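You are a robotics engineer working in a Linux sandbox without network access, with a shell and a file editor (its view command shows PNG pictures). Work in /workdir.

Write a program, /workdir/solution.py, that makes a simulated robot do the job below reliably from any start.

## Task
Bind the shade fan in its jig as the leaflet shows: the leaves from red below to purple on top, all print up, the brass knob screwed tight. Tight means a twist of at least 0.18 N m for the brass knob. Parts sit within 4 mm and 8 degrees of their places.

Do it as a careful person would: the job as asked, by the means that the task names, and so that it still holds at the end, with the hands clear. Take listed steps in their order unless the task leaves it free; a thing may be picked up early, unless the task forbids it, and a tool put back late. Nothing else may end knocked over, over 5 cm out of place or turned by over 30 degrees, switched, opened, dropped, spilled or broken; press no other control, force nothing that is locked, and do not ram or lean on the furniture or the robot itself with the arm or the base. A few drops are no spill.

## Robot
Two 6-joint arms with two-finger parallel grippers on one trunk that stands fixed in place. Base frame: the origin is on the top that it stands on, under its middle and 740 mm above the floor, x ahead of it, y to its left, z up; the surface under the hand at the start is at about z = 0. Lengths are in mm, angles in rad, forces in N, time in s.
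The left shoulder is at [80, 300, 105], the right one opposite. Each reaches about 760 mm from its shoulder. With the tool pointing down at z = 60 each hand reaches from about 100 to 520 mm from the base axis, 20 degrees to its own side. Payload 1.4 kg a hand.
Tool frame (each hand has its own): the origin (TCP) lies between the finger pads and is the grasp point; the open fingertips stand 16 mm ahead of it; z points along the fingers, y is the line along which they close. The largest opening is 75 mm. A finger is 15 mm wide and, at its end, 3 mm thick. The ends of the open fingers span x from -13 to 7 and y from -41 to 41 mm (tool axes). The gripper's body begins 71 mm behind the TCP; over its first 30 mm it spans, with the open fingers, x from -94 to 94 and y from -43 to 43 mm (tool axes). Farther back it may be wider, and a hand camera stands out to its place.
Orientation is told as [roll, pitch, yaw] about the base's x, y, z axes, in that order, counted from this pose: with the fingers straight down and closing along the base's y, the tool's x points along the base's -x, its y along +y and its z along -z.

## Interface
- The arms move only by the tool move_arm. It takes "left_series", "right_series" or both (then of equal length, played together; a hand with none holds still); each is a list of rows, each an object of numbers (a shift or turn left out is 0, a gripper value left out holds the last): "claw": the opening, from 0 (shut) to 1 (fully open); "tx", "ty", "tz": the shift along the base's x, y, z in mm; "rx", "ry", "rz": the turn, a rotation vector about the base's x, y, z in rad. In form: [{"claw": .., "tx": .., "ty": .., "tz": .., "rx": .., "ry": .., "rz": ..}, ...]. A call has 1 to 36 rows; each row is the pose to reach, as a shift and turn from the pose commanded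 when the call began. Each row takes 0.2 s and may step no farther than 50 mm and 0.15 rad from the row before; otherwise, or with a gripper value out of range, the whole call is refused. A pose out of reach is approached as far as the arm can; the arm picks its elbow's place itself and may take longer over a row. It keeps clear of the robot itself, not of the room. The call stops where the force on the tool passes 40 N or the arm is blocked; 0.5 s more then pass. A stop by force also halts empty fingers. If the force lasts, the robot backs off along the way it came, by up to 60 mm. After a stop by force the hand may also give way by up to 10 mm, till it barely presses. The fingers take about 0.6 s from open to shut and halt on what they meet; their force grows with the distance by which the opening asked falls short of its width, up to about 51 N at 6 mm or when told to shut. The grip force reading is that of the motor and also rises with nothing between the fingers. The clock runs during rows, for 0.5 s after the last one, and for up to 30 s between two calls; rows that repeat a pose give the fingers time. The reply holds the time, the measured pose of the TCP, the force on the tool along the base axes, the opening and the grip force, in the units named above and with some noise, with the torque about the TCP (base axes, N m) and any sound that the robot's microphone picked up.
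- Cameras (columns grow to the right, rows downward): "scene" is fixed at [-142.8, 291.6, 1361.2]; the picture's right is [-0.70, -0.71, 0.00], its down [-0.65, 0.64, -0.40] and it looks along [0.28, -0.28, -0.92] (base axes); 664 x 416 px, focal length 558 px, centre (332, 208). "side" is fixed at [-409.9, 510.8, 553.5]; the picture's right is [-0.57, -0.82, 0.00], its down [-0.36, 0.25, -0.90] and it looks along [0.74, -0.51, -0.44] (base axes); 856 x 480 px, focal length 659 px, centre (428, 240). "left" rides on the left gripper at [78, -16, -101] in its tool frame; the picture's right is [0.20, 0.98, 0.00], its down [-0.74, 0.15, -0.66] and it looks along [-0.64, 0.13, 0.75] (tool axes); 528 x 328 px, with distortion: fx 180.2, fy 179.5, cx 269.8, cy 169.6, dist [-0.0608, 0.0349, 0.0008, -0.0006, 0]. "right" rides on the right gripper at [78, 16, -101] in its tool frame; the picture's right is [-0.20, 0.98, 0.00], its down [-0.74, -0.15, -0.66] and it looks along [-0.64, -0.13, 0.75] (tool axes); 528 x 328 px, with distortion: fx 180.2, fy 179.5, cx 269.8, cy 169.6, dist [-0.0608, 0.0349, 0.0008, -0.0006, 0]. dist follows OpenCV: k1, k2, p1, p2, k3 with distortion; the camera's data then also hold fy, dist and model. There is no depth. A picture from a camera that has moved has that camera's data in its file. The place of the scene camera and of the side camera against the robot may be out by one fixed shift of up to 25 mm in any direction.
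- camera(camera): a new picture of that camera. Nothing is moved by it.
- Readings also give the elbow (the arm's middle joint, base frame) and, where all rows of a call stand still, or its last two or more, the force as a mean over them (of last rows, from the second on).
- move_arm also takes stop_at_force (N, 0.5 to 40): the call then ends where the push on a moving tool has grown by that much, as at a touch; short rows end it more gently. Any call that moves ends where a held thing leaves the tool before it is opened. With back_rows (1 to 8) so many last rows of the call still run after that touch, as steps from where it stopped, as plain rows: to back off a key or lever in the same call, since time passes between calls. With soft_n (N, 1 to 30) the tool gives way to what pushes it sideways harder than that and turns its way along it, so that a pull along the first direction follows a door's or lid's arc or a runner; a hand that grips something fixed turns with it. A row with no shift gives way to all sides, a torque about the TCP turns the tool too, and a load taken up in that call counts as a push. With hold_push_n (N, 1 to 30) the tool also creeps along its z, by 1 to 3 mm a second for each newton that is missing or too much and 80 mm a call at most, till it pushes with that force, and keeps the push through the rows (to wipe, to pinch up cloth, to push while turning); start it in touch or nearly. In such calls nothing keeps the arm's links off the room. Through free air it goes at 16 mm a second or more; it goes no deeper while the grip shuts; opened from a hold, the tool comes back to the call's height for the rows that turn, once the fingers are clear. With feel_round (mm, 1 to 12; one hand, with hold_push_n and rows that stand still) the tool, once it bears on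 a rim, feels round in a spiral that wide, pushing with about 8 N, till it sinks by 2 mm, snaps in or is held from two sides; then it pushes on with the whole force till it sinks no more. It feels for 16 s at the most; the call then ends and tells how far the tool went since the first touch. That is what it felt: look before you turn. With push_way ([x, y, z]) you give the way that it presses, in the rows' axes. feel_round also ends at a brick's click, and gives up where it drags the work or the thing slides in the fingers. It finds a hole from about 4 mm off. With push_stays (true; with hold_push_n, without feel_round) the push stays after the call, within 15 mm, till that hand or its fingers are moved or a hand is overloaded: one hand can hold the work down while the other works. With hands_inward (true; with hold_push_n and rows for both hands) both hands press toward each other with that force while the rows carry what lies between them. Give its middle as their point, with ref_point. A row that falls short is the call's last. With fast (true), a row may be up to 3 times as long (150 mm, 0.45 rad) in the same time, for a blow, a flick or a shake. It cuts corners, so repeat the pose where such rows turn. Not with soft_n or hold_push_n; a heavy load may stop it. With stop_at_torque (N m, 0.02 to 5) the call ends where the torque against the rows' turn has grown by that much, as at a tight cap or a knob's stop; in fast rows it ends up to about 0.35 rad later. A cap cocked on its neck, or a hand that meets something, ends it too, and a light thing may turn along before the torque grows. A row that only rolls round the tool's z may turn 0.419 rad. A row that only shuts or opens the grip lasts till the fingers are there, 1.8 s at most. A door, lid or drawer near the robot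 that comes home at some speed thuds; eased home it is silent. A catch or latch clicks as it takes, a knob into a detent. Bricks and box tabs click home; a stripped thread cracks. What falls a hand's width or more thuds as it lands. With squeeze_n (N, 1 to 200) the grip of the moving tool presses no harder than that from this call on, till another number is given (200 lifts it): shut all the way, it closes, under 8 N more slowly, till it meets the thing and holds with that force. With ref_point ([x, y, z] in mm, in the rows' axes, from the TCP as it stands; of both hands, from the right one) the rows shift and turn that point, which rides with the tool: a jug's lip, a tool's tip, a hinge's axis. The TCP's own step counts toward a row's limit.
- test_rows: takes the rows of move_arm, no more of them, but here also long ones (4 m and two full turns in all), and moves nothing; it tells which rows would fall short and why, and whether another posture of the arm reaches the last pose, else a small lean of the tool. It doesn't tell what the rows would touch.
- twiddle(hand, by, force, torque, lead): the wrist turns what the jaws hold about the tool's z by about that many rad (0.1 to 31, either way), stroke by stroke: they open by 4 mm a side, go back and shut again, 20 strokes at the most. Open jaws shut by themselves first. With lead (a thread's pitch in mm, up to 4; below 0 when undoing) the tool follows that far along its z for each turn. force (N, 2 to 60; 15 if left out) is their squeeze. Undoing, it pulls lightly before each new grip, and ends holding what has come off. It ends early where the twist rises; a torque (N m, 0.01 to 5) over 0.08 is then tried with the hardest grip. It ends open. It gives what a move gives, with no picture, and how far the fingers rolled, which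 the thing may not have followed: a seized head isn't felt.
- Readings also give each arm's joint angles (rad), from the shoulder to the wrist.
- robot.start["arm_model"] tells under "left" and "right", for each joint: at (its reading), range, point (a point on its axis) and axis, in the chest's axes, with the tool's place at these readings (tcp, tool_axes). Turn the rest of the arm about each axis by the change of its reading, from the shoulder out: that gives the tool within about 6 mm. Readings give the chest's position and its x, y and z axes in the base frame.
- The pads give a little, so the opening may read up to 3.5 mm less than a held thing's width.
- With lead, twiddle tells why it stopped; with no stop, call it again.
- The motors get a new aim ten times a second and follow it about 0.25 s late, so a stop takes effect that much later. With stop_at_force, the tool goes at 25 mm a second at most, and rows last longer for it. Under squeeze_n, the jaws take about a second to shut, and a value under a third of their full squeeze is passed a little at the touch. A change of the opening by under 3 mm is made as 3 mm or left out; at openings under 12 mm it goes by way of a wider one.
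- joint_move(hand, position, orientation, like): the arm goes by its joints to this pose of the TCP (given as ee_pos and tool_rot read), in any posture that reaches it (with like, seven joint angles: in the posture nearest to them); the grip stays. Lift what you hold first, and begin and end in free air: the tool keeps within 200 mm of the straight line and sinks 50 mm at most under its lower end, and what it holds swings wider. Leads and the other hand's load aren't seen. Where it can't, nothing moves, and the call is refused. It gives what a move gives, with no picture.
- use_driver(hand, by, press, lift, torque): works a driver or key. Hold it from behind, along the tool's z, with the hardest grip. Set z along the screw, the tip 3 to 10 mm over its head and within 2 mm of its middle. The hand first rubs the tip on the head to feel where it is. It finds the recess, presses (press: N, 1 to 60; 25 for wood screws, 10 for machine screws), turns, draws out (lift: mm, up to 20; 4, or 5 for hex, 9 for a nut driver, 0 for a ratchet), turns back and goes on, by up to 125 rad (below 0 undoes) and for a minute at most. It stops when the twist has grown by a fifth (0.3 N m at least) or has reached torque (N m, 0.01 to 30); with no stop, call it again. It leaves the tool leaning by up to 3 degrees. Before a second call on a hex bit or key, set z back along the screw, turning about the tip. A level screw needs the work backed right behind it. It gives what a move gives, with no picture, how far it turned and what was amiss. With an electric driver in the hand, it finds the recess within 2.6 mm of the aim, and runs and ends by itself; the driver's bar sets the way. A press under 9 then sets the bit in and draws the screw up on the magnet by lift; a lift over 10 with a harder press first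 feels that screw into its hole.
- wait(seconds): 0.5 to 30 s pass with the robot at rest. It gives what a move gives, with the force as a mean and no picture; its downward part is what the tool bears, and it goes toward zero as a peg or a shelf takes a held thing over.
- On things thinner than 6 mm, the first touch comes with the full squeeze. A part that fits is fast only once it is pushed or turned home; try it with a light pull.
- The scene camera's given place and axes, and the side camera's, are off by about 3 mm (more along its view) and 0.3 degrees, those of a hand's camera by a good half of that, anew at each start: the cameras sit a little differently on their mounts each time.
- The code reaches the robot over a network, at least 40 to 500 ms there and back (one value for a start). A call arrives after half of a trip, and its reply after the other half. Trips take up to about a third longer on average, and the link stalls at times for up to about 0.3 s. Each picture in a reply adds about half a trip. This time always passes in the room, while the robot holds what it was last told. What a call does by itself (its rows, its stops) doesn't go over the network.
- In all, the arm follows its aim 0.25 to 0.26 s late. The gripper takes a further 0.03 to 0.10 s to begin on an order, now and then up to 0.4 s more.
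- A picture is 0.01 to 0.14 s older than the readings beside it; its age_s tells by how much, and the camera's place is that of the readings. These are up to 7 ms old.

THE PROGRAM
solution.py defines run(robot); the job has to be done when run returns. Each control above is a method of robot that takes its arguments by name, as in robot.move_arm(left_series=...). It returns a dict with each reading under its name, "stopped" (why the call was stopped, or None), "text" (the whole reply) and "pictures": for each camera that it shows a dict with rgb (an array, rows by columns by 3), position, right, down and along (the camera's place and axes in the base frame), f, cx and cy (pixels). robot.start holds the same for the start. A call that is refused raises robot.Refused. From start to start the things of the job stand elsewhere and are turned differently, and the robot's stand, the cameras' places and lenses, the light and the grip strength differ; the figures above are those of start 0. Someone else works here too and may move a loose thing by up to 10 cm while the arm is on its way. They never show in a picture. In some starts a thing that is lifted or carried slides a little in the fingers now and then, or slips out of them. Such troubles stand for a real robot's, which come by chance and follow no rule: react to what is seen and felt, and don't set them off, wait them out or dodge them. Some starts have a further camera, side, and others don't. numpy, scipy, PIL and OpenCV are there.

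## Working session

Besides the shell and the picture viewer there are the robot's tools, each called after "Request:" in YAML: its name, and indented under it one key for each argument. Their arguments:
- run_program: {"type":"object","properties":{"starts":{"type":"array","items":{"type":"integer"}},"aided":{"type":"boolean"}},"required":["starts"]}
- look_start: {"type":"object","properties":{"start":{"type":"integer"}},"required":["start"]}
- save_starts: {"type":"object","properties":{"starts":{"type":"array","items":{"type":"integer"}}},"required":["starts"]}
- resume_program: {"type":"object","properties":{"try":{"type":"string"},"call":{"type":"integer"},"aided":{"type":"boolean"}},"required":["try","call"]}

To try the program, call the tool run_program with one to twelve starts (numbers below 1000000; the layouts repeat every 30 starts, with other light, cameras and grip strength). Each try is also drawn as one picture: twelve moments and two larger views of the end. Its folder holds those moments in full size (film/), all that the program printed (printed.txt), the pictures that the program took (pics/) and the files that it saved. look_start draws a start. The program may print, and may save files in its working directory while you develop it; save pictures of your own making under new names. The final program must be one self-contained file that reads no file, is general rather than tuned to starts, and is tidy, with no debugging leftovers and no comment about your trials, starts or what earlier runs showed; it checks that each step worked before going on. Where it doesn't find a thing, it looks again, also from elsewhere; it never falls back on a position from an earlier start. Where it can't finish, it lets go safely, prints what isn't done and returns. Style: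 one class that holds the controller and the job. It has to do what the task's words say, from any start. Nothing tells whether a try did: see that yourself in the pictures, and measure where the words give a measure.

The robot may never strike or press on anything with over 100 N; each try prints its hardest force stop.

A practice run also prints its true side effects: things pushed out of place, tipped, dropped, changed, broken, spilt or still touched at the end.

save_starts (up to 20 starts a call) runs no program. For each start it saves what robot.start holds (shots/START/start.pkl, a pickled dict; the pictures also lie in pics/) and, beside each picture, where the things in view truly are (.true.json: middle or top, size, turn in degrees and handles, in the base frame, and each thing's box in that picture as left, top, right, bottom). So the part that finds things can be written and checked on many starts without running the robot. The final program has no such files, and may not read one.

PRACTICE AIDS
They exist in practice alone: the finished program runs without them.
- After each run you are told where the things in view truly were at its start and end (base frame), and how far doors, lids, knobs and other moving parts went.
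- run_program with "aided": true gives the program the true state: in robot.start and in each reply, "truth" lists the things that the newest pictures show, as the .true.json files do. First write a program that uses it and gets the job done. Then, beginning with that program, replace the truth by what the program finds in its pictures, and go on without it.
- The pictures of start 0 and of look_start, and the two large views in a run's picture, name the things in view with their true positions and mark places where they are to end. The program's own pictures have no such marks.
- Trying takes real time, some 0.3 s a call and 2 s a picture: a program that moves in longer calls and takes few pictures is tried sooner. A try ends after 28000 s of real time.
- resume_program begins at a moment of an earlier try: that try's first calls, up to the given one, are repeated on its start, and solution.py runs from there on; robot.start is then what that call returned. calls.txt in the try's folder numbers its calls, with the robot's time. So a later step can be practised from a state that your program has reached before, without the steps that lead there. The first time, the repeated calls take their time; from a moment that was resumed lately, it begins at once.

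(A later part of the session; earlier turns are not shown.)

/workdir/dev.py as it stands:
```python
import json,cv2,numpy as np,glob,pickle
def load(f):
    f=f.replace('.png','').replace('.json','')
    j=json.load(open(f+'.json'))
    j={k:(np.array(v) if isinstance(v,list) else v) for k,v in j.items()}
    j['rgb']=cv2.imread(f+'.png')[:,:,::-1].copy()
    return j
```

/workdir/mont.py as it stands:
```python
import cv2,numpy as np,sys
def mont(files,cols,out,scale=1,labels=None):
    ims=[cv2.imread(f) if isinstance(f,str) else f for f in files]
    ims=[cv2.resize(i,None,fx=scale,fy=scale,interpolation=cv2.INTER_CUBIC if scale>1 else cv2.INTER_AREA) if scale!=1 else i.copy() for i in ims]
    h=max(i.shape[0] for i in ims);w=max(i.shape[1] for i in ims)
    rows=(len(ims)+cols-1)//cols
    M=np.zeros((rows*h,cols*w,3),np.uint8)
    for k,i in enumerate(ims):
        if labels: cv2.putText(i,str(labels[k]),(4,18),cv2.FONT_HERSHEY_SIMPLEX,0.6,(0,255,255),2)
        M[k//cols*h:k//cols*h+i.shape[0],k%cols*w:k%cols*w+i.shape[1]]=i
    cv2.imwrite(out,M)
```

Request:
run_program:
  starts: [3,6,8,11,14,16,17,19,20,21,22,23]
  aided: true

```text
start 3: the program ran to its end; ended at 1263 s after 878 calls; force stops 0; side effects: none; picture: runs/025_start3/film.png
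truly, at the start (base frame, mm): binding jig middle [229.0, -180.0, 32.0], turned 159.0 degrees; back cover middle [448.0, -237.0, 29.0], turned -112.0 degrees; red shade leaf middle [415.0, 33.0, 16.0], turned -83.0 degrees; orange shade leaf middle [349.0, -389.0, 16.0], turned -93.0 degrees; yellow shade leaf middle [202.0, -378.0, 16.0], turned -92.0 degrees; green shade leaf middle [342.0, 23.0, 16.0], turned -81.0 degrees; teal shade leaf middle [195.0, 3.0, 16.0], turned -80.0 degrees; blue shade leaf middle [275.0, -383.0, 16.0], turned -97.0 degrees; purple shade leaf middle [423.0, -395.0, 16.0], turned -95.0 degrees; front cover middle [268.0, 13.0, 16.0], turned -84.0 degrees; brass knob middle [256.0, -560.0, 7.0], turned 151.0 degrees; leaf rest middle [312.0, -386.0, 7.0], turned -94.0 degrees; cover rest middle [414.0, -158.0, 7.0], turned -94.0 degrees; tape cuttings box middle [575.0, 235.0, 35.0], turned -90.0 degrees; leaflet middle [619.0, -212.0, 133.0], turned -90.0 degrees; leaf rest middle [305.0, 18.0, 7.0], turned -82.0 degrees
truly, at the end (base frame, mm): binding jig middle [229.0, -180.0, 32.0], turned 159.0 degrees; back cover middle [225.0, -194.0, 49.0], turned 160.0 degrees; red shade leaf middle [231.0, -180.0, 39.0], turned 156.0 degrees; orange shade leaf middle [230.0, -182.0, 43.0], turned 156.0 degrees; yellow shade leaf middle [231.0, -181.0, 49.0], turned 152.0 degrees; green shade leaf middle [229.0, -186.0, 50.0], turned 155.0 degrees; teal shade leaf middle [228.0, -189.0, 53.0], turned 154.0 degrees; blue shade leaf middle [228.0, -190.0, 57.0], turned 153.0 degrees; purple shade leaf middle [222.0, -230.0, 36.0], turned -172.0 degrees; front cover middle [230.0, -255.0, 37.0], turned -150.0 degrees; brass knob middle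 [340.0, -118.0, 7.0], turned 47.0 degrees; leaf rest middle [312.0, -387.0, 7.0], turned -94.0 degrees
Not done: knob (the jig is nowhere to be seen).
layers 9 wall 2502 cpu 101 ['put back cover', 'knob: the knob has slid off the post', 'put knob', 'knob: the knob does not go onto the post', 'put knob', 'knob: the jig is not where it was'] 6

start 6: the program ran to its end; ended at 1361 s after 676 calls; force stops 0; side effects: none; picture: runs/025_start6/film.png
truly, at the start (base frame, mm): binding jig middle [305.0, -120.0, 32.0], turned -90.0 degrees; back cover middle [466.0, -165.0, 22.0], turned 89.0 degrees; red shade leaf middle [373.0, 107.0, 16.0], turned -93.0 degrees; orange shade leaf middle [341.0, -393.0, 16.0], turned -71.0 degrees; yellow shade leaf middle [200.0, -438.0, 16.0], turned -70.0 degrees; green shade leaf middle [299.0, 110.0, 16.0], turned -91.0 degrees; teal shade leaf middle [151.0, 115.0, 16.0], turned -90.0 degrees; blue shade leaf middle [271.0, -416.0, 16.0], turned -75.0 degrees; purple shade leaf middle [412.0, -370.0, 16.0], turned -73.0 degrees; front cover middle [225.0, 113.0, 16.0], turned -94.0 degrees; brass knob middle [103.0, -100.0, 7.0], turned -116.0 degrees; leaf rest middle [306.0, -404.0, 7.0], turned -72.0 degrees; tape cuttings box middle [575.0, 335.0, 35.0], turned -90.0 degrees; cover rest middle [410.0, -120.0, 7.0], turned -90.0 degrees; leaf rest middle [262.0, 111.0, 7.0], turned -92.0 degrees; leaflet middle [614.0, -123.0, 133.0], turned -88.0 degrees
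truly, at the end (base frame, mm): binding jig middle [305.0, -120.0, 32.0], turned -90.0 degrees; back cover middle [305.0, -121.0, 44.0], turned -91.0 degrees; red shade leaf middle [305.0, -121.0, 28.0], turned -91.0 degrees; orange shade leaf middle [305.0, -121.0, 32.0], turned -91.0 degrees; yellow shade leaf middle [305.0, -122.0, 36.0], turned -91.0 degrees; green shade leaf middle [305.0, -122.0, 40.0], turned -91.0 degrees; teal shade leaf middle [306.0, -122.0, 44.0], turned -91.0 degrees; blue shade leaf middle [305.0, -122.0, 48.0], turned -91.0 degrees; purple shade leaf middle [305.0, -121.0, 52.0], turned -91.0 degrees; front cover middle [305.0, -121.0, 56.0], turned -91.0 degrees; brass knob middle [306.0, -57.0, 64.0], turned -49.0 degrees; leaf rest middle [306.0, -404.0, 7.0], turned -72.0 degrees
layers 9 wall 2366 cpu 70 ['back cover: the fingers missed the back cover', 'put orange'] 2

start 8: the program ran to its end; ended at 995 s after 679 calls; force stops 0; side effects: none; picture: runs/025_start8/film.png
truly, at the start (base frame, mm): binding jig middle [305.0, -220.0, 32.0], turned -90.0 degrees; back cover middle [415.0, -291.0, 36.0], turned 66.0 degrees; red shade leaf middle [409.0, -15.0, 16.0], turned -103.0 degrees; orange shade leaf middle [320.0, -490.0, 16.0], turned -86.0 degrees; yellow shade leaf middle [172.0, -498.0, 16.0], turned -85.0 degrees; green shade leaf middle [337.0, 0.0, 16.0], turned -101.0 degrees; teal shade leaf middle [192.0, 30.0, 16.0], turned -100.0 degrees; blue shade leaf middle [246.0, -494.0, 16.0], turned -90.0 degrees; purple shade leaf middle [394.0, -486.0, 16.0], turned -88.0 degrees; front cover middle [264.0, 15.0, 16.0], turned -104.0 degrees; brass knob middle [454.0, -133.0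, 7.0], turned -100.0 degrees; cover rest middle [406.0, -231.0, 7.0], turned -92.0 degrees; tape cuttings box middle [575.0, 235.0, 35.0], turned -90.0 degrees; leaflet middle [606.0, -238.0, 133.0], turned -89.0 degrees; leaf rest middle [283.0, -492.0, 7.0], turned -87.0 degrees; leaf rest middle [301.0, 8.0, 7.0], turned -102.0 degrees
truly, at the end (base frame, mm): binding jig middle [305.0, -220.0, 32.0], turned -90.0 degrees; back cover middle [305.0, -219.0, 44.0], turned -91.0 degrees; red shade leaf middle [305.0, -219.0, 28.0], turned -91.0 degrees; orange shade leaf middle [305.0, -219.0, 32.0], turned -91.0 degrees; yellow shade leaf middle [305.0, -220.0, 36.0], turned -91.0 degrees; green shade leaf middle [305.0, -219.0, 40.0], turned -91.0 degrees; teal shade leaf middle [305.0, -220.0, 44.0], turned -91.0 degrees; blue shade leaf middle [306.0, -220.0, 48.0], turned -90.0 degrees; purple shade leaf middle [305.0, -219.0, 52.0], turned -90.0 degrees; front cover middle [305.0, -220.0, 56.0], turned -90.0 degrees; brass knob middle [306.0, -155.0, 64.0], turned 50.0 degrees; leaf rest middle [283.0, -492.0, 7.0], turned -87.0 degrees
layers 9 wall 1871 cpu 51 ['back cover: the back cover has shifted too far in the finger', 'put back cover'] 2

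start 11: the program ran to its end; ended at 1266 s after 838 calls; force stops 0; side effects: none; picture: runs/025_start11/film.png
truly, at the start (base frame, mm): binding jig middle [305.0, -120.0, 32.0], turned -90.0 degrees; back cover middle [162.0, -52.0, 22.0], turned 68.0 degrees; red shade leaf middle [382.0, 123.0, 16.0], turned -93.0 degrees; orange shade leaf middle [356.0, -353.0, 16.0], turned -95.0 degrees; yellow shade leaf middle [209.0, -338.0, 16.0], turned -94.0 degrees; green shade leaf middle [308.0, 125.0, 16.0], turned -91.0 degrees; teal shade leaf middle [160.0, 130.0, 16.0], turned -90.0 degrees; blue shade leaf middle [282.0, -346.0, 16.0], turned -99.0 degrees; purple shade leaf middle [429.0, -361.0, 16.0], turned -97.0 degrees; front cover middle [234.0, 128.0, 16.0], turned -94.0 degrees; brass knob middle [194.0, -217.0, 7.0], turned -56.0 degrees; leaf rest middle [319.0, -349.0, 7.0], turned -96.0 degrees; tape cuttings box middle [575.0, 335.0, 35.0], turned -90.0 degrees; cover rest middle [410.0, -120.0, 7.0], turned -90.0 degrees; leaf rest middle [271.0, 127.0, 7.0], turned -92.0 degrees; leaflet middle [596.0, -135.0, 133.0], turned -86.0 degrees
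truly, at the end (base frame, mm): binding jig middle [305.0, -120.0, 32.0], turned -90.0 degrees; back cover middle [304.0, -121.0, 44.0], turned -90.0 degrees; red shade leaf middle [305.0, -121.0, 28.0], turned -90.0 degrees; orange shade leaf middle [304.0, -121.0, 32.0], turned -90.0 degrees; yellow shade leaf middle [305.0, -121.0, 36.0], turned -90.0 degrees; green shade leaf middle [305.0, -120.0, 40.0], turned -90.0 degrees; teal shade leaf middle [305.0, -120.0, 44.0], turned -90.0 degrees; blue shade leaf middle [305.0, -121.0, 48.0], turned -90.0 degrees; purple shade leaf middle [305.0, -121.0, 52.0], turned -90.0 degrees; front cover middle [305.0, -120.0, 56.0], turned -90.0 degrees; brass knob middle [304.0, -57.0, 64.0], turned 76.0 degrees; leaf rest middle [319.0, -349.0, 7.0], turned -96.0 degrees
layers 9 wall 2456 cpu 61 [] 0

start 14: the program ran to its end; ended at 1312 s after 711 calls; force stops 0; side effects: none; picture: runs/025_start14/film.png
truly, at the start (base frame, mm): binding jig middle [309.0, -148.0, 32.0], turned 89.0 degrees; back cover middle [156.0, -67.0, 22.0], turned -102.0 degrees; red shade leaf middle [410.0, 148.0, 16.0], turned -88.0 degrees; orange shade leaf middle [350.0, -407.0, 16.0], turned -104.0 degrees; yellow shade leaf middle [208.0, -368.0, 16.0], turned -103.0 degrees; green shade leaf middle [336.0, 143.0, 16.0], turned -86.0 degrees; teal shade leaf middle [188.0, 135.0, 16.0], turned -85.0 degrees; blue shade leaf middle [279.0, -388.0, 16.0], turned -108.0 degrees; purple shade leaf middle [422.0, -427.0, 16.0], turned -106.0 degrees; front cover middle [262.0, 139.0, 16.0], turned -89.0 degrees; brass knob middle [193.0, -244.0, 7.0], turned -19.0 degrees; leaf rest middle [315.0, -397.0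, 7.0], turned -105.0 degrees; tape cuttings box middle [575.0, 335.0, 35.0], turned -90.0 degrees; cover rest middle [410.0, -120.0, 7.0], turned -90.0 degrees; leaf rest middle [299.0, 141.0, 7.0], turned -87.0 degrees; leaflet middle [601.0, -92.0, 133.0], turned -85.0 degrees
truly, at the end (base frame, mm): binding jig middle [309.0, -148.0, 32.0], turned 88.0 degrees; back cover middle [309.0, -148.0, 44.0], turned 87.0 degrees; red shade leaf middle [309.0, -148.0, 28.0], turned 88.0 degrees; orange shade leaf middle [309.0, -147.0, 32.0], turned 88.0 degrees; yellow shade leaf middle [309.0, -148.0, 36.0], turned 88.0 degrees; green shade leaf middle [308.0, -148.0, 40.0], turned 88.0 degrees; teal shade leaf middle [309.0, -148.0, 44.0], turned 88.0 degrees; blue shade leaf middle [309.0, -148.0, 48.0], turned 88.0 degrees; purple shade leaf middle [308.0, -148.0, 52.0], turned 88.0 degrees; front cover middle [309.0, -147.0, 56.0], turned 88.0 degrees; brass knob middle [306.0, -212.0, 64.0], turned -27.0 degrees; leaf rest middle [315.0, -397.0, 7.0], turned -105.0 degrees
layers 9 wall 2202 cpu 50 ['put red', 'put green', 'put teal', 'put front cover', 'knob: the jig is not where it was'] 5

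start 16: the program ran to its end; ended at 1288 s after 658 calls; force stops 0; side effects: none; picture: runs/025_start16/film.png
truly, at the start (base frame, mm): binding jig middle [281.0, -131.0, 32.0], turned 100.0 degrees; back cover middle [428.0, -113.0, 36.0], turned -104.0 degrees; red shade leaf middle [351.0, 102.0, 16.0], turned -95.0 degrees; orange shade leaf middle [320.0, -375.0, 16.0], turned -62.0 degrees; yellow shade leaf middle [188.0, -442.0, 16.0], turned -61.0 degrees; green shade leaf middle [277.0, 106.0, 16.0], turned -93.0 degrees; teal shade leaf middle [129.0, 116.0, 16.0], turned -92.0 degrees; blue shade leaf middle [254.0, -408.0, 16.0], turned -66.0 degrees; purple shade leaf middle [386.0, -341.0, 16.0], turned -64.0 degrees; front cover middle [203.0, 111.0, 16.0], turned -96.0 degrees; brass knob middle [141.0, -145.0, 7.0], turned -164.0 degrees; leaf rest middle [287.0, -391.0, 7.0], turned -63.0 degrees; tape cuttings box middle [575.0, 335.0, 35.0], turned -90.0 degrees; cover rest middle [428.0, -113.0, 7.0], turned -104.0 degrees; leaf rest middle [240.0, 109.0, 7.0], turned -94.0 degrees; leaflet middle [597.0, -79.0, 133.0], turned -89.0 degrees
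truly, at the end (base frame, mm): binding jig middle [281.0, -131.0, 32.0], turned 100.0 degrees; back cover middle [281.0, -130.0, 44.0], turned 99.0 degrees; red shade leaf middle [281.0, -130.0, 28.0], turned 99.0 degrees; orange shade leaf middle [281.0, -130.0, 32.0], turned 99.0 degrees; yellow shade leaf middle [280.0, -130.0, 36.0], turned 99.0 degrees; green shade leaf middle [281.0, -129.0, 40.0], turned 99.0 degrees; teal shade leaf middle [281.0, -131.0, 44.0], turned 99.0 degrees; blue shade leaf middle [281.0, -129.0, 48.0], turned 99.0 degrees; purple shade leaf middle [281.0, -130.0, 52.0], turned 99.0 degrees; front cover middle [281.0, -129.0, 56.0], turned 99.0 degrees; brass knob middle [291.0, -193.0, 64.0], turned -87.0 degrees; leaf rest middle [287.0, -391.0, 7.0], turned -63.0 degrees
layers 9 wall 2108 cpu 55 ['put red', 'green: the green cannot be taken like this', 'put green'] 3

start 17: the program ran to its end; ended at 1097 s after 681 calls; force stops 0; side effects: none; picture: runs/025_start17/film.png
truly, at the start (base frame, mm): binding jig middle [305.0, -120.0, 32.0], turned -90.0 degrees; back cover middle [424.0, -170.0, 36.0], turned -98.0 degrees; red shade leaf middle [328.0, 158.0, 16.0], turned -78.0 degrees; orange shade leaf middle [343.0, -372.0, 16.0], turned -75.0 degrees; yellow shade leaf middle [200.0, -409.0, 16.0], turned -74.0 degrees; green shade leaf middle [256.0, 141.0, 16.0], turned -76.0 degrees; teal shade leaf middle [112.0, 107.0, 16.0], turned -75.0 degrees; blue shade leaf middle [271.0, -391.0, 16.0], turned -79.0 degrees; purple shade leaf middle [415.0, -354.0, 16.0], turned -77.0 degrees; front cover middle [184.0, 124.0, 16.0], turned -79.0 degrees; brass knob middle [187.0, -208.0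, 7.0], turned 19.0 degrees; leaf rest middle [307.0, -382.0, 7.0], turned -76.0 degrees; cover rest middle [424.0, -170.0, 7.0], turned -98.0 degrees; tape cuttings box middle [575.0, 335.0, 35.0], turned -90.0 degrees; leaf rest middle [220.0, 132.0, 7.0], turned -77.0 degrees; leaflet middle [596.0, -106.0, 133.0], turned -88.0 degrees
truly, at the end (base frame, mm): binding jig middle [305.0, -120.0, 32.0], turned -90.0 degrees; back cover middle [304.0, -121.0, 44.0], turned -90.0 degrees; red shade leaf middle [305.0, -121.0, 28.0], turned -90.0 degrees; orange shade leaf middle [305.0, -121.0, 32.0], turned -90.0 degrees; yellow shade leaf middle [304.0, -121.0, 36.0], turned -90.0 degrees; green shade leaf middle [304.0, -121.0, 40.0], turned -90.0 degrees; teal shade leaf middle [305.0, -121.0, 44.0], turned -90.0 degrees; blue shade leaf middle [305.0, -120.0, 48.0], turned -90.0 degrees; purple shade leaf middle [305.0, -120.0, 52.0], turned -90.0 degrees; front cover middle [305.0, -121.0, 56.0], turned -90.0 degrees; brass knob middle [305.0, -57.0, 64.0], turned 146.0 degrees; leaf rest middle [307.0, -382.0, 7.0], turned -76.0 degrees
layers 9 wall 1990 cpu 59 ['put yellow'] 1

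start 19: the program ran to its end; ended at 1233 s after 866 calls; force stops 0; side effects: none; picture: runs/025_start19/film.png
truly, at the start (base frame, mm): binding jig middle [211.0, -166.0, 32.0], turned -173.0 degrees; back cover middle [421.0, -166.0, 36.0], turned 101.0 degrees; red shade leaf middle [354.0, 87.0, 16.0], turned -99.0 degrees; orange shade leaf middle [352.0, -362.0, 16.0], turned -83.0 degrees; yellow shade leaf middle [204.0, -377.0, 16.0], turned -82.0 degrees; green shade leaf middle [281.0, 97.0, 16.0], turned -97.0 degrees; teal shade leaf middle [134.0, 117.0, 16.0], turned -96.0 degrees; blue shade leaf middle [278.0, -369.0, 16.0], turned -87.0 degrees; purple shade leaf middle [425.0, -355.0, 16.0], turned -85.0 degrees; front cover middle [207.0, 107.0, 16.0], turned -100.0 degrees; brass knob middle [222.0, -46.0, 7.0], turned -151.0 degrees; leaf rest middle [315.0, -366.0, 7.0], turned -84.0 degrees; cover rest middle [434.0, -166.0, 7.0], turned -82.0 degrees; tape cuttings box middle [575.0, 335.0, 35.0], turned -90.0 degrees; leaflet middle [586.0, -98.0, 133.0], turned -91.0 degrees; leaf rest middle [244.0, 102.0, 7.0], turned -98.0 degrees
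truly, at the end (base frame, mm): binding jig middle [211.0, -166.0, 32.0], turned -173.0 degrees; back cover middle [210.0, -166.0, 44.0], turned -174.0 degrees; red shade leaf middle [210.0, -166.0, 28.0], turned -174.0 degrees; orange shade leaf middle [210.0, -166.0, 32.0], turned -174.0 degrees; yellow shade leaf middle [210.0, -166.0, 36.0], turned -174.0 degrees; green shade leaf middle [210.0, -166.0, 40.0], turned -174.0 degrees; teal shade leaf middle [210.0, -166.0, 44.0], turned -174.0 degrees; blue shade leaf middle [210.0, -167.0, 48.0], turned -174.0 degrees; purple shade leaf middle [210.0, -167.0, 52.0], turned -174.0 degrees; front cover middle [210.0, -166.0, 56.0], turned -174.0 degrees; brass knob middle [274.0, -159.0, 64.0], turned 165.0 degrees; leaf rest middle [315.0, -366.0, 7.0], turned -84.0 degrees
layers 9 wall 2256 cpu 84 ['red: the red cannot be taken like this', 'red: the arm stopped: stopped in row 6 (right hand): th', 'red: the red does not lie right', 'red: the arm stopped: stopped in row 5 (right hand): th', 'red: the arm stopped: stopped in row 4 (right hand): th', 'red: the red does not lie right', 'red: the red does not lie right'] 8

start 20: the program ran to its end; ended at 1797 s after 1217 calls; force stops 0; side effects: none; picture: runs/025_start20/film.png
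truly, at the start (base frame, mm): binding jig middle [300.0, -142.0, 32.0], turned 82.0 degrees; back cover middle [406.0, -194.0, 36.0], turned -84.0 degrees; red shade leaf middle [374.0, 122.0, 16.0], turned -91.0 degrees; orange shade leaf middle [353.0, -383.0, 16.0], turned -87.0 degrees; yellow shade leaf middle [205.0, -387.0, 16.0], turned -86.0 degrees; green shade leaf middle [300.0, 123.0, 16.0], turned -89.0 degrees; teal shade leaf middle [152.0, 124.0, 16.0], turned -88.0 degrees; blue shade leaf middle [279.0, -385.0, 16.0], turned -91.0 degrees; purple shade leaf middle [427.0, -380.0, 16.0], turned -89.0 degrees; front cover middle [226.0, 123.0, 16.0], turned -92.0 degrees; brass knob middle [159.0, -233.0, 7.0], turned 167.0 degrees; cover rest middle [406.0, -194.0, 7.0], turned -84.0 degrees; leaf rest middle [316.0, -384.0, 7.0], turned -88.0 degrees; tape cuttings box middle [575.0, 335.0, 35.0], turned -90.0 degrees; leaf rest middle [263.0, 123.0, 7.0], turned -90.0 degrees; dye lot cards box middle [615.0, -465.0, 30.0], turned -90.0 degrees
truly, at the end (base frame, mm): binding jig middle [300.0, -142.0, 32.0], turned 82.0 degrees; back cover middle [300.0, -142.0, 44.0], turned 81.0 degrees; red shade leaf middle [300.0, -141.0, 28.0], turned 81.0 degrees; orange shade leaf middle [300.0, -141.0, 32.0], turned 81.0 degrees; yellow shade leaf middle [299.0, -142.0, 36.0], turned 81.0 degrees; green shade leaf middle [300.0, -143.0, 40.0], turned 81.0 degrees; teal shade leaf middle [299.0, -142.0, 44.0], turned 81.0 degrees; blue shade leaf middle [300.0, -143.0, 48.0], turned 81.0 degrees; purple shade leaf middle [300.0, -142.0, 52.0], turned 81.0 degrees; front cover middle [299.0, -142.0, 56.0], turned 81.0 degrees; brass knob middle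 [290.0, -205.0, 64.0], turned -87.0 degrees; leaf rest middle [316.0, -384.0, 7.0], turned -88.0 degrees
layers 9 wall 3001 cpu 79 ['put red', 'put green', 'put teal', 'put teal', 'put teal', 'put teal', 'put teal'] 18

start 21: the program ran to its end; ended at 1123 s after 761 calls; force stops 0; side effects: none; picture: runs/025_start21/film.png
truly, at the start (base frame, mm): binding jig middle [252.0, 283.0, 32.0], turned -53.0 degrees; back cover middle [469.0, 295.0, 22.0], turned -84.0 degrees; red shade leaf middle [430.0, 516.0, 16.0], turned -95.0 degrees; orange shade leaf middle [351.0, 26.0, 16.0], turned -100.0 degrees; yellow shade leaf middle [206.0, 54.0, 16.0], turned -99.0 degrees; green shade leaf middle [356.0, 521.0, 16.0], turned -93.0 degrees; teal shade leaf middle [208.0, 532.0, 16.0], turned -92.0 degrees; blue shade leaf middle [278.0, 40.0, 16.0], turned -104.0 degrees; purple shade leaf middle [424.0, 13.0, 16.0], turned -102.0 degrees; front cover middle [282.0, 527.0, 16.0], turned -96.0 degrees; brass knob middle [102.0, 172.0, 7.0], turned -112.0 degrees; teal t-shirt middle [429.0, -450.0, 2.0], its own corners (two of the hem, then the upper outer ends) [[660.0, -617.0, 2.0], [660.0, -284.0, 2.0], [314.0, -198.0, 3.0], [314.0, -702.0, 3.0]], the middle of its top edge [226.0, -450.0, 2.0], 100% lying open; leaf rest middle [319.0, 524.0, 7.0], turned -94.0 degrees; dye lot cards box middle [615.0, -65.0, 30.0], turned -90.0 degrees; leaf rest middle [315.0, 33.0, 7.0], turned -101.0 degrees; tape cuttings box middle [575.0, 735.0, 35.0], turned -90.0 degrees
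truly, at the end (base frame, mm): binding jig middle [252.0, 283.0, 32.0], turned -53.0 degrees; back cover middle [253.0, 282.0, 44.0], turned -54.0 degrees; red shade leaf middle [252.0, 282.0, 28.0], turned -54.0 degrees; orange shade leaf middle [253.0, 283.0, 32.0], turned -54.0 degrees; yellow shade leaf middle [252.0, 283.0, 36.0], turned -54.0 degrees; green shade leaf middle [253.0, 282.0, 40.0], turned -53.0 degrees; teal shade leaf middle [252.0, 283.0, 44.0], turned -54.0 degrees; blue shade leaf middle [252.0, 283.0, 48.0], turned -54.0 degrees; purple shade leaf middle [252.0, 283.0, 52.0], turned -54.0 degrees; front cover middle [253.0, 283.0, 56.0], turned -54.0 degrees; brass knob middle [215.0, 334.0, 64.0], turned 20.0 degrees; leaf rest middle [319.0, 524.0, 7.0], turned -94.0 degrees
layers 9 wall 2108 cpu 55 ['red: the red has shifted too far in the fingers', 'put red', 'put teal', 'knob: the knob cannot be taken like this'] 4

start 22: the program ran to its end; ended at 1120 s after 567 calls; force stops 0; side effects: none; picture: runs/025_start22/film.png
truly, at the start (base frame, mm): binding jig middle [305.0, -220.0, 32.0], turned -90.0 degrees; back cover middle [164.0, -255.0, 22.0], turned -87.0 degrees; red shade leaf middle [388.0, 75.0, 16.0], turned -70.0 degrees; orange shade leaf middle [305.0, -493.0, 16.0], turned -76.0 degrees; yellow shade leaf middle [161.0, -528.0, 16.0], turned -75.0 degrees; green shade leaf middle [319.0, 48.0, 16.0], turned -68.0 degrees; teal shade leaf middle [181.0, -6.0, 16.0], turned -67.0 degrees; blue shade leaf middle [233.0, -511.0, 16.0], turned -80.0 degrees; purple shade leaf middle [377.0, -476.0, 16.0], turned -78.0 degrees; front cover middle [250.0, 21.0, 16.0], turned -71.0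 degrees; brass knob middle [166.0, -158.0, 7.0], turned 129.0 degrees; cover rest middle [410.0, -220.0, 7.0], turned -90.0 degrees; tape cuttings box middle [575.0, 235.0, 35.0], turned -90.0 degrees; leaflet middle [601.0, -205.0, 133.0], turned -91.0 degrees; leaf rest middle [269.0, -502.0, 7.0], turned -77.0 degrees; leaf rest middle [284.0, 34.0, 7.0], turned -69.0 degrees
truly, at the end (base frame, mm): binding jig middle [305.0, -220.0, 32.0], turned -90.0 degrees; back cover middle [305.0, -220.0, 44.0], turned -91.0 degrees; red shade leaf middle [305.0, -220.0, 28.0], turned -91.0 degrees; orange shade leaf middle [305.0, -221.0, 32.0], turned -91.0 degrees; yellow shade leaf middle [305.0, -221.0, 36.0], turned -91.0 degrees; green shade leaf middle [305.0, -221.0, 40.0], turned -91.0 degrees; teal shade leaf middle [305.0, -221.0, 44.0], turned -91.0 degrees; blue shade leaf middle [305.0, -221.0, 48.0], turned -91.0 degrees; purple shade leaf middle [306.0, -221.0, 52.0], turned -91.0 degrees; front cover middle [305.0, -219.0, 56.0], turned -90.0 degrees; brass knob middle [306.0, -156.0, 64.0], turned 109.0 degrees; leaf rest middle [269.0, -502.0, 7.0], turned -77.0 degrees
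layers 9 wall 1931 cpu 40 [] 0

start 23: the program ran to its end; ended at 1420 s after 855 calls; force stops 0; side effects: none; picture: runs/025_start23/film.png
truly, at the start (base frame, mm): binding jig middle [242.0, -172.0, 32.0], turned 150.0 degrees; back cover middle [443.0, -284.0, 35.0], turned 115.0 degrees; red shade leaf middle [383.0, 45.0, 16.0], turned -100.0 degrees; orange shade leaf middle [373.0, -484.0, 16.0], turned -102.0 degrees; yellow shade leaf middle [229.0, -450.0, 16.0], turned -101.0 degrees; green shade leaf middle [310.0, 57.0, 16.0], turned -98.0 degrees; teal shade leaf middle [164.0, 80.0, 16.0], turned -97.0 degrees; blue shade leaf middle [301.0, -467.0, 16.0], turned -106.0 degrees; purple shade leaf middle [445.0, -501.0, 16.0], turned -104.0 degrees; front cover middle [237.0, 68.0, 16.0], turned -101.0 degrees; brass knob middle [475.0, -130.0, 7.0], turned -110.0 degrees; tape cuttings box middle [575.0, 235.0, 35.0], turned -90.0 degrees; leaf rest middle [337.0, -475.0, 7.0], turned -103.0 degrees; leaf rest middle [274.0, 62.0, 7.0], turned -99.0 degrees; teal t-shirt middle [429.0, -950.0, 2.0], its own corners (two of the hem, then the upper outer ends) [[660.0, -1117.0, 2.0], [660.0, -784.0, 2.0], [314.0, -698.0, 3.0], [314.0, -1202.0, 3.0]], the middle of its top edge [226.0, -950.0, 2.0], 100% lying open; dye lot cards box middle [615.0, -565.0, 30.0], turned -90.0 degrees
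truly, at the end (base frame, mm): binding jig middle [242.0, -172.0, 32.0], turned 150.0 degrees; back cover middle [242.0, -172.0, 44.0], turned 149.0 degrees; red shade leaf middle [242.0, -173.0, 28.0], turned 150.0 degrees; orange shade leaf middle [242.0, -172.0, 32.0], turned 149.0 degrees; yellow shade leaf middle [242.0, -172.0, 36.0], turned 150.0 degrees; green shade leaf middle [242.0, -172.0, 40.0], turned 150.0 degrees; teal shade leaf middle [242.0, -173.0, 44.0], turned 150.0 degrees; blue shade leaf middle [242.0, -173.0, 48.0], turned 149.0 degrees; purple shade leaf middle [242.0, -173.0, 52.0], turned 149.0 degrees; front cover middle [242.0, -173.0, 56.0], turned 150.0 degrees; brass knob middle [297.0, -205.0, 64.0], turned 9.0 degrees; leaf rest middle [336.0, -475.0, 7.0], turned -103.0 degrees
layers 9 wall 2727 cpu 64 ['yellow: the yellow has shifted too far in the fingers', 'put yellow', 'knob: the arm stopped: stopped in row 3 (right hand): th'] 3
```

```bash
cd /workdir; cp -r src old/src025; grep -nE "BEGIN knob" runs/025_start3/log.txt; awk '/BEGIN knob/{f=1} f' runs/025_start3/log.txt | grep -vE "  fit |short" | cut -c1-230 | grep -vE "watch|DIP" | head -90
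```

```text
531:371 542 BEGIN knob
625:450 646 BEGIN knob
1283:756 1044 BEGIN knob
371 542 BEGIN knob
375 547 LOCATED knob right [ 249.3 -567.1   -1.3   -3.9   -1.3    0.1] TRUE [256.0, -560.0, 7.0] 151.0 tilt 0 z [0.0, 13.0]
377 547 PLAN knob right [   0.    0.   16.  180.    0. -150.] True
402 574 STROKE 21 [array([0., 0., 0.]), array([-1.1,  0.8,  1. ]), array([-1.6,  0. ,  0.7]), array([-1.3, -2.2, -1. ]), array([-0.4, -6.1, -4. ])]
402 574   post [-62.7   0.4  67. ]
411 588    OFF [  1. -31.  -6.   9.  -1.   0.]  ['take', 'dip', 'dip']
414 592 TOOK knob 27.30 [ 2.2  2.  -3.4  0.9 -2.3 -0. ]
421 602    OFF [ -0. -28. -14.  14.   1.  -0.]  ['touch', 'dip', 'dip']
422 602   TOUCH [4.8 4.6] [4.8 4.6 0.7] 84.26 84.50
433 617    OFF [  1. -26.  -3.   1.   2.  -3.]  ['touch', 'dip', 'dip']
434 617   TOUCH [-0.1  1. ] [-1.2  0.5 -2.3] 81.02 81.60
434 617 THREADED knob 20
435 622    OFF [  6.   9. -30.  21.   8. -14.]  ['fit_in', 'start_knob', 'turn_knob']
437 628 TROUBLE knob RuntimeError('the knob has slid off the post') @ ['start_knob']
444 637    OFF [  5. -39. -38.  48.  13.   4.]  ['put_down', 'put_down', 'go']
445 639    OFF [ 13. -87. -63.  65.   8.   1.]  ['put_down', 'put_down', 'go']
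445 639   END [0.68, 0.31, 0.06] [1.1, 2.3, 23.0] 28.60
447 642 PUT knob [ 254.3 -564.4    0.    -3.2   -1.7    0.1]
450 646 LOCATED jig right [ 234.9 -185.5   -1.6    0.7    1.8  156.4] TRUE [229.0, -180.0, 32.0] 159.0 tilt 0 z [0.0, 64.0]
450 646 BEGIN knob
453 653 LOCATED knob right [ 257.1 -572.4   37.6    1.8    2.     0. ] TRUE [264.0, -564.0, 50.0] 149.0 tilt 6 z [41.0, 58.0]
455 653 PLAN knob right [   0.    0.   16. -180.    0. -135.] True
467 671    OFF [  5.  24. -28.  10.  -0.  -8.]  ['survey_stroke', 'survey_stroke', 'travel']
469 673    OFF [  8.   5. -26.  18.  -4.  -3.]  ['survey_stroke', 'survey_stroke', 'go']
480 681 STROKE 21 [array([0., 0., 0.]), array([ 0.7, -0.1, -1.2]), array([ 1. , -0.5, -1.5]), array([ 1.1, -1.4, -1. ]), array([ 0.8, -2.6,  0.3])]
480 681   post [-62.7   0.4  67. ]
492 698 TOOK knob 26.50 [ 1.5  1.6 -0.8  0.7 -1.6 -0.2]
501 711    OFF [  2. -38. -24.  19.   6.   2.]  ['touch', 'dip', 'dip']
502 711   TOUCH [4.8 4.2] [3.4 3.  4.3] 87.33 87.70
509 720    OFF [  2. -32. -21.  20.  15.   0.]  ['touch', 'dip', 'dip']
510 720   TOUCH [-0.6  0.4] [-2.9  1.2  4. ] 87.14 87.40
523 739    OFF [  3. -33. -17.  14.  20.   2.]  ['touch', 'dip', 'dip']
524 739   TOUCH [-0.5  0.9] [-2.7  1.2  3.5] 87.19 87.30
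533 751    OFF [  1. -33. -15.  15.  16.   1.]  ['touch', 'dip', 'dip']
534 751   TOUCH [-0.9  1.8] [-2.1  1.7  3.4] 87.22 87.30
547 770    OFF [  8. -37. -22.  16.  15.   4.]  ['touch', 'dip', 'dip']
548 770   TOUCH [-0.6  1.7] [-1.1 -1.3  5.1] 89.64 89.80
555 780    OFF [  7. -39. -21.  15.  11.   2.]  ['touch', 'dip', 'dip']
556 780   TOUCH [-0.5  1.2] [-0.8  0.   5. ] 89.61 90.00
569 798    OFF [  4. -40. -23.  18.  11.  -2.]  ['touch', 'dip', 'dip']
570 798   TOUCH [-0.9  2.4] [-1.   1.6  5.5] 90.01 90.10
581 814    OFF [ 10. -39. -24.  21.  14.   2.]  ['touch', 'dip', 'dip']
582 814   TOUCH [-0.5  2.3] [-0.5  1.2  5. ] 89.79 90.20
591 827    OFF [  4. -41. -24.  20.  11.   0.]  ['touch', 'dip', 'dip']
592 827   TOUCH [-0.4  2.4] [-0.3  1.9  5.2] 89.90 90.00
599 836    OFF [  8. -38. -23.  18.  14.   2.]  ['touch', 'dip', 'dip']
600 836   TOUCH [0.8 3. ] [0.4 2.1 5.2] 89.69 89.90
611 852    OFF [  6. -32. -26.  23.  13.  -1.]  ['touch', 'dip', 'dip']
612 852   TOUCH [0.7 0.7] [0.6 0.4 5.2] 90.02 90.10
623 868    OFF [  3. -38. -27.  22.  10.  -0.]  ['touch', 'dip', 'dip']
624 868   TOUCH [-1.7  3.8] [-2.1  3.3  5.3] 89.80 90.10
633 880    OFF [  9. -41. -24.  19.  11.   0.]  ['touch', 'dip', 'dip']
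634 880   TOUCH [-0.8  3.6] [-0.8  2.7  5.3] 89.60 89.90
639 887    OFF [  9. -40. -21.  16.  14.   2.]  ['touch', 'dip', 'dip']
640 887   TOUCH [1.4 2.4] [1.4 2.1 5.3] 89.63 90.10
649 900    OFF [  8. -37. -26.  24.  17.   3.]  ['touch', 'dip', 'dip']
650 900   TOUCH [-0.4  4.6] [-0.8  4.   5.4] 89.91 90.10
659 912    OFF [  7. -38. -20.  14.  12.   1.]  ['touch', 'dip', 'dip']
660 912   TOUCH [1.1 0.7] [ 1.5 -0.1  3.9] 88.46 88.90
679 940    OFF [ 10. -37. -28.  22.  15.  -2.]  ['touch', 'dip', 'dip']
680 940   TOUCH [-0.5  3.8] [-0.4  2.1  5.2] 89.44 89.90
693 959    OFF [  8. -47. -20.  19.  16.   3.]  ['touch', 'dip', 'dip']
694 959   TOUCH [0.3 4.8] [-0.   5.6  6.3] 90.10 90.20
695 960    OFF [  6. -33.  12. -18.  18.   2.]  ['thread', 'back_off', 'go']
713 986    OFF [  7. -41. -18.  16.  13.   3.]  ['touch', 'dip', 'dip']
714 986   TOUCH [-3.2  0.5] [-3.1  0.   5. ] 89.06 89.40
733 1013    OFF [  9. -37. -23.  16.  10.   1.]  ['touch', 'dip', 'dip']
734 1013   TOUCH [0.1 3.4] [0.  1.8 5.1] 89.27 89.70
735 1015    OFF [  9. -27.  10. -24.  10.  -1.]  ['thread', 'back_off', 'go']
739 1020    OFF [  3. -36. -29.  24.   5.   1.]  ['touch', 'dip', 'dip']
740 1020   TOUCH [0.9 4.2] [1.  3.8 5.5] 89.51 89.80
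742 1022 TROUBLE knob RuntimeError('the knob does not go onto the post') @ ['start_knob', 'thread', 'thread']
747 1034    OFF [-19. -31.  56. -29. -10. -27.]  ['put_down', 'put_down', 'travel']
748 1034    OFF [-10. -29.  22. -14.  -8.   1.]  ['put_down', 'put_down', 'travel']
750 1036    OFF [ -8. -31.   8.  -3. -18.  -3.]  ['put_down', 'put_down', 'go']
751 1038    OFF [ -8. -31.   9.  -3. -18.  -1.]  ['put_down', 'put_down', 'go']
751 1038   END [0.05, 0.0, 0.03] [0.2, 0.1, -0.9] 26.50
753 1041    OFF [-10.  -6.  29. -20. -18.  -5.]  ['put_down', 'let_go', 'rise']
753 1041 PUT knob [ 340. -120.    0.    0.    0. -105.]
755 1044    OFF [-26.  16. -25.  15. -30.  -5.]  ['locate', 'hover', 'travel']
756 1044 LOCATED jig right [ 232.9 -186.8    0.8    1.3    0.9  156.4] TRUE [229.0, -180.0, 32.0] 159.0 tilt 0 z [0.0, 64.0]
756 1044 BEGIN knob
759 1048 LOCATED knob right [ 345.3 -122.    -3.3    3.7    1.1 -105. ] TRUE [340.0, -118.0, 7.0] 47.0 tilt 0 z [0.0, 13.0]
761 1048 PLAN knob right [   0.    0.   16. -180.    0. -120.] True
762 1052    OFF [  5.  26. -39.  37.  -2.  25.]  ['survey', 'survey', 'travel']
781 1069 TROUBLE knob RuntimeError('the jig is not where it was') @ ['survey', 'survey', 'survey_stroke', 'survey_stroke', 'refind']
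873 1255    OFF [  0. -11.   7. -27.   2.  -3.]  ['locate', 'hover', 'travel']
877 1260    OFF [ -1. -11.   0. -27.   2.  -3.]  ['recover', 'recover', 'rise']
```

View /workdir/runs/025_start3/film.png

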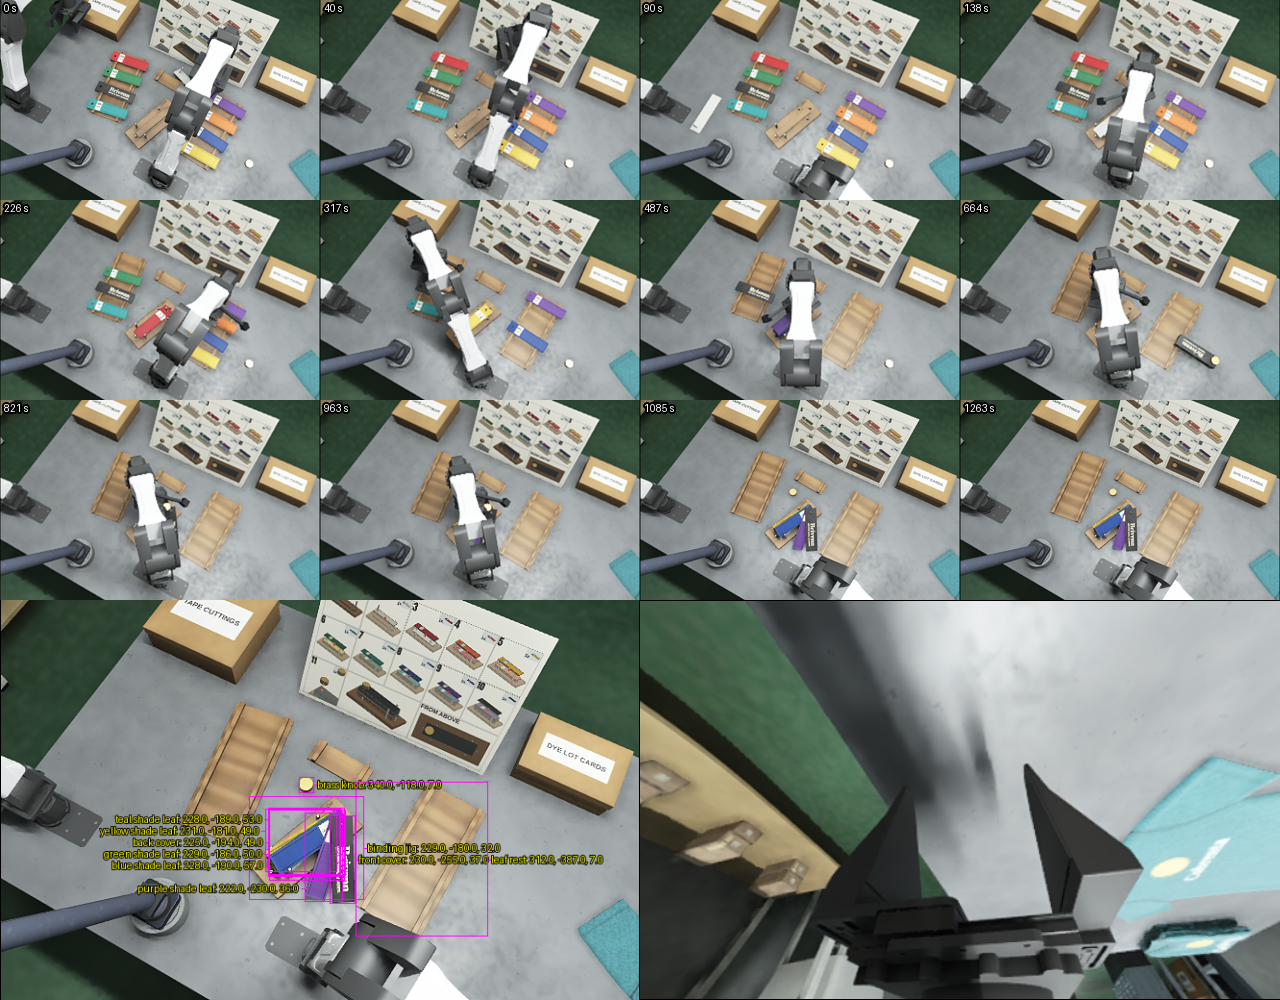

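```bash
cd /workdir && awk '$1>=414 && $1<=447' runs/025_start3/log.txt | cut -c1-260 | grep -vE "fit knob" | head -60; cat lib.py | head -60
```

```text
414 592 TOOK knob 27.30 [ 2.2  2.  -3.4  0.9 -2.3 -0. ]
418 597       fit jig [ 233.8 -179.9   -2.     0.1    0.7  156.7] d [-0.4  0.2 -0.3  0.   0.  -0.2] 275 0.73 0.70
418 597   watch knob [-2.9 -0.9 19. ] [-65.7  -0.4  86.   -0.5  -0.3 -84.5] held [  -2.6    0.7   18.9 -179.     2.6 -149.9] [-0.1, -0.3, 0.3] TRUE [291.0, -205.0, 93.0] -136.0 tilt 1 z [86.0, 99.0]
420 600       fit jig [ 233.6 -180.    -2.2    0.     0.5  156.5] d [ 0.1  0.2 -0.3 -0.  -0.2 -0.2] 286 0.72 0.72
420 600   watch knob [4.3 3.9 5.9] [-58.4   4.4  72.9  -0.7  -1.  -85. ] held [  -2.4    0.8   18.7 -179.     2.5 -149.9] [0.5, 0.0, -1.4] TRUE [282.0, -206.0, 79.0] -137.0 tilt 1 z [72.0, 85.0]
421 602    OFF [ -0. -28. -14.  14.   1.  -0.]  ['touch', 'dip', 'dip']
421 602   DIP 13.41 [-1.6, -0.5, 6.3]
422 602       fit jig [ 234.  -180.    -2.5    0.1    0.6  156.6] d [-0.3 -0.2 -0.3  0.1  0.1  0.1] 291 0.73 0.72
422 602   watch knob [4.8 4.6 0.7] [-57.9   5.1  67.7   1.2   0.5 -85. ] held [  -2.3    0.7   18.4 -179.     2.1 -150. ] [-1.6, -0.5, 6.3] TRUE [282.0, -206.0, 73.0] -137.0 tilt 1 z [66.0, 80.0]
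422 602   TOUCH [4.8 4.6] [4.8 4.6 0.7] 84.26 84.50
424 603       fit jig [ 233.  -180.2   -2.2    0.2    0.6  156.7] d [0.9 0.6 0.3 0.1 0.  0.1] 289 0.73 0.71
424 603   watch knob [6.1 6.5 3.8] [-56.7   6.9  70.8   1.8   1.2 -85. ] held [  -2.2    0.8   18.3 -179.     2.2 -150. ] [-1.7, -0.4, -2.1] TRUE [280.0, -208.0, 76.0] -137.0 tilt 2 z [69.0, 83.0]
426 606       fit jig [ 234.4 -180.2   -1.8    0.1    0.6  156.4] d [-1.3 -0.6  0.4 -0.1 -0.  -0.3] 282 0.72 0.68
426 606   watch knob [1.1 0.8 4.2] [-61.7   1.2  71.2  -0.4  -0.5 -84.8] held [  -2.1    0.8   18.1 -179.     2.4 -149.9] [-0.1, 0.2, -0.7] TRUE [287.0, -204.0, 77.0] -137.0 tilt 1 z [70.0, 84.0]
428 609       fit jig [ 233.1 -179.2   -2.9    0.1    0.8  156.4] d [ 1.5 -0.4 -1.1  0.1  0.2 -0. ] 284 0.74 0.71
428 609   watch knob [-3.9  0.7  5.7] [-66.6   1.1  72.7  -0.6  -0.8 -85. ] held [  -2.     0.9   17.9 -179.     2.6 -149.9] [-0.2, -0.3, 0.0] TRUE [290.0, -205.0, 77.0] -137.0 tilt 1 z [71.0, 84.0]
430 612       fit jig [ 232.8 -179.    -2.6    0.2    1.   156.4] d [ 0.4 -0.1  0.3  0.   0.2 -0. ] 288 0.74 0.72
430 612   watch knob [-3.   0.4  4.1] [-65.7   0.8  71.1  -0.5  -1.  -85.3] held [  -1.9    0.9   17.8 -179.     2.6 -149.9] [0.7, 0.1, -0.4] TRUE [289.0, -204.0, 76.0] -137.0 tilt 2 z [69.0, 83.0]
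432 615       fit jig [ 232.5 -178.9   -2.5    0.2    1.1  156.4] d [0.3 0.  0.1 0.  0.2 0. ] 274 0.71 0.68
432 615   watch knob [-0.6  0.5  3.8] [-63.3   1.   70.8  -0.2  -1.1 -85. ] held [  -1.8    0.9   17.7 -179.     2.5 -149.9] [0.0, 0.0, -0.8] TRUE [287.0, -203.0, 76.0] -137.0 tilt 1 z [69.0, 83.0]
433 617    OFF [  1. -26.  -3.   1.   2.  -3.]  ['touch', 'dip', 'dip']
433 617   DIP 11.25 [-1.2, -0.6, 5.6]
434 617       fit jig [ 232.4 -179.1   -2.5    0.2    1.2  156.4] d [ 0.1  0.2 -0.1  0.1  0.1  0. ] 279 0.73 0.69
434 617   watch knob [-1.2  0.5 -2.3] [-64.    0.9  64.7   0.9   0.1 -84.9] held [  -1.8    0.9   17.6 -179.     2.3 -150. ] [-1.2, -0.6, 5.6] TRUE [287.0, -204.0, 70.0] -137.0 tilt 0 z [64.0, 77.0]
434 617   TOUCH [-0.1  1. ] [-1.2  0.5 -2.3] 81.02 81.60
434 617 THREADED knob 20
435 622    OFF [  6.   9. -30.  21.   8. -14.]  ['fit_in', 'start_knob', 'turn_knob']
436 622       fit jig [ 235.7 -185.2   -7.3   -0.9    0.   156.1] d [-3.4 -1.5 -0.9 -1.1 -1.2 -0.3] 146 0.79 0.74
437 628 TROUBLE knob RuntimeError('the knob has slid off the post') @ ['start_knob']
444 637    OFF [  5. -39. -38.  48.  13.   4.]  ['put_down', 'put_down', 'go']
445 639    OFF [ 13. -87. -63.  65.   8.   1.]  ['put_down', 'put_down', 'go']
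445 639   END [0.68, 0.31, 0.06] [1.1, 2.3, 23.0] 28.60
447 642 PUT knob [ 254.3 -564.4    0.    -3.2   -1.7    0.1]
import pickle,glob,os
for _f in('a_geo','b_vis','c_find','x_dev'): exec(open(f'/workdir/src/{_f}.py').read())
from mont import mont
def rec(run): return {v.n:v for v in pickle.load(open(glob.glob(f'/workdir/runs/{run}/rec.pkl')[0],'rb'))}
def rect(v,T,x0,x1,y0,y1,z,k=6,gamma=1):
    X,Y=np.meshgrid(np.arange(x0,x1,1/k),np.arange(y1,y0,-1/k))
    im=sample(v,project(v,apply(T,np.stack([X,Y,0*X+z],-1))))
    im=(255*(im/255)**gamma).astype(np.uint8)[:,:,::-1].copy()
    for x in range(int(x0)//10*10+10,int(x1),10):
        cv2.line(im,(int((x-x0)*k),0),(int((x-x0)*k),6 if x else 14),(255,0,0))
    for y in range(int(y0)//10*10+10,int(y1),10):
        cv2.line(im,(0,int((y1-y)*k)),(6 if y else 14,int((y1-y)*k)),(255,0,0))
    return im
if os.path.exists('/workdir/v/a.png'): os.remove('/workdir/v/a.png')
from dev import load
def recs(run):
    R=pickle.load(open(f'/workdir/runs/{run}/rec.pkl','rb'))
    fs=sorted(f for f in glob.glob(f'/workdir/runs/{run}/pics/*.png') if '/000_' not in f)
    fs.sort(key=lambda f:int(f.split('/')[-1].split('_')[0]))
    for d,f in zip(R[::-1],fs[::-1]): d['file']=f
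    return R
def view_of(run,d,mask=True):
    p=load(d['file']);v=make_view(p);v.tool=d.get('tool');v.d=d
    if mask and d.get('hand') in('left','right'): cover_gripper(v,v.tool,d['opening'])
    return v
def show(run,ns,box=(150,0,400,230),cols=4,scale=1.6,dots=True,gamma=.8):
    D={d['n']:d for d in recs(run)};ims=[]
    for n in ns:
        v=view_of(run,D[n]);v.image=255*(v.image/255)**gamma
        im=overlay(v,[SimpleNamespace(**f) for f in D[n]['fits']] if dots else [],scale=scale)
        ims.append(im[int(box[1]*scale):int(box[3]*scale),int(box[0]*scale):int(box[2]*scale)])
    mont(ims,cols,'/workdir/v/a.png',labels=ns)

def nm(t): return {'binding jig':'jig','brass knob':'knob'}.get(t['name'],t['name'].replace(' shade leaf',''))
NAMES=['jig','back cover','red','orange','yellow','green','teal','blue','purple','front cover','knob']
```

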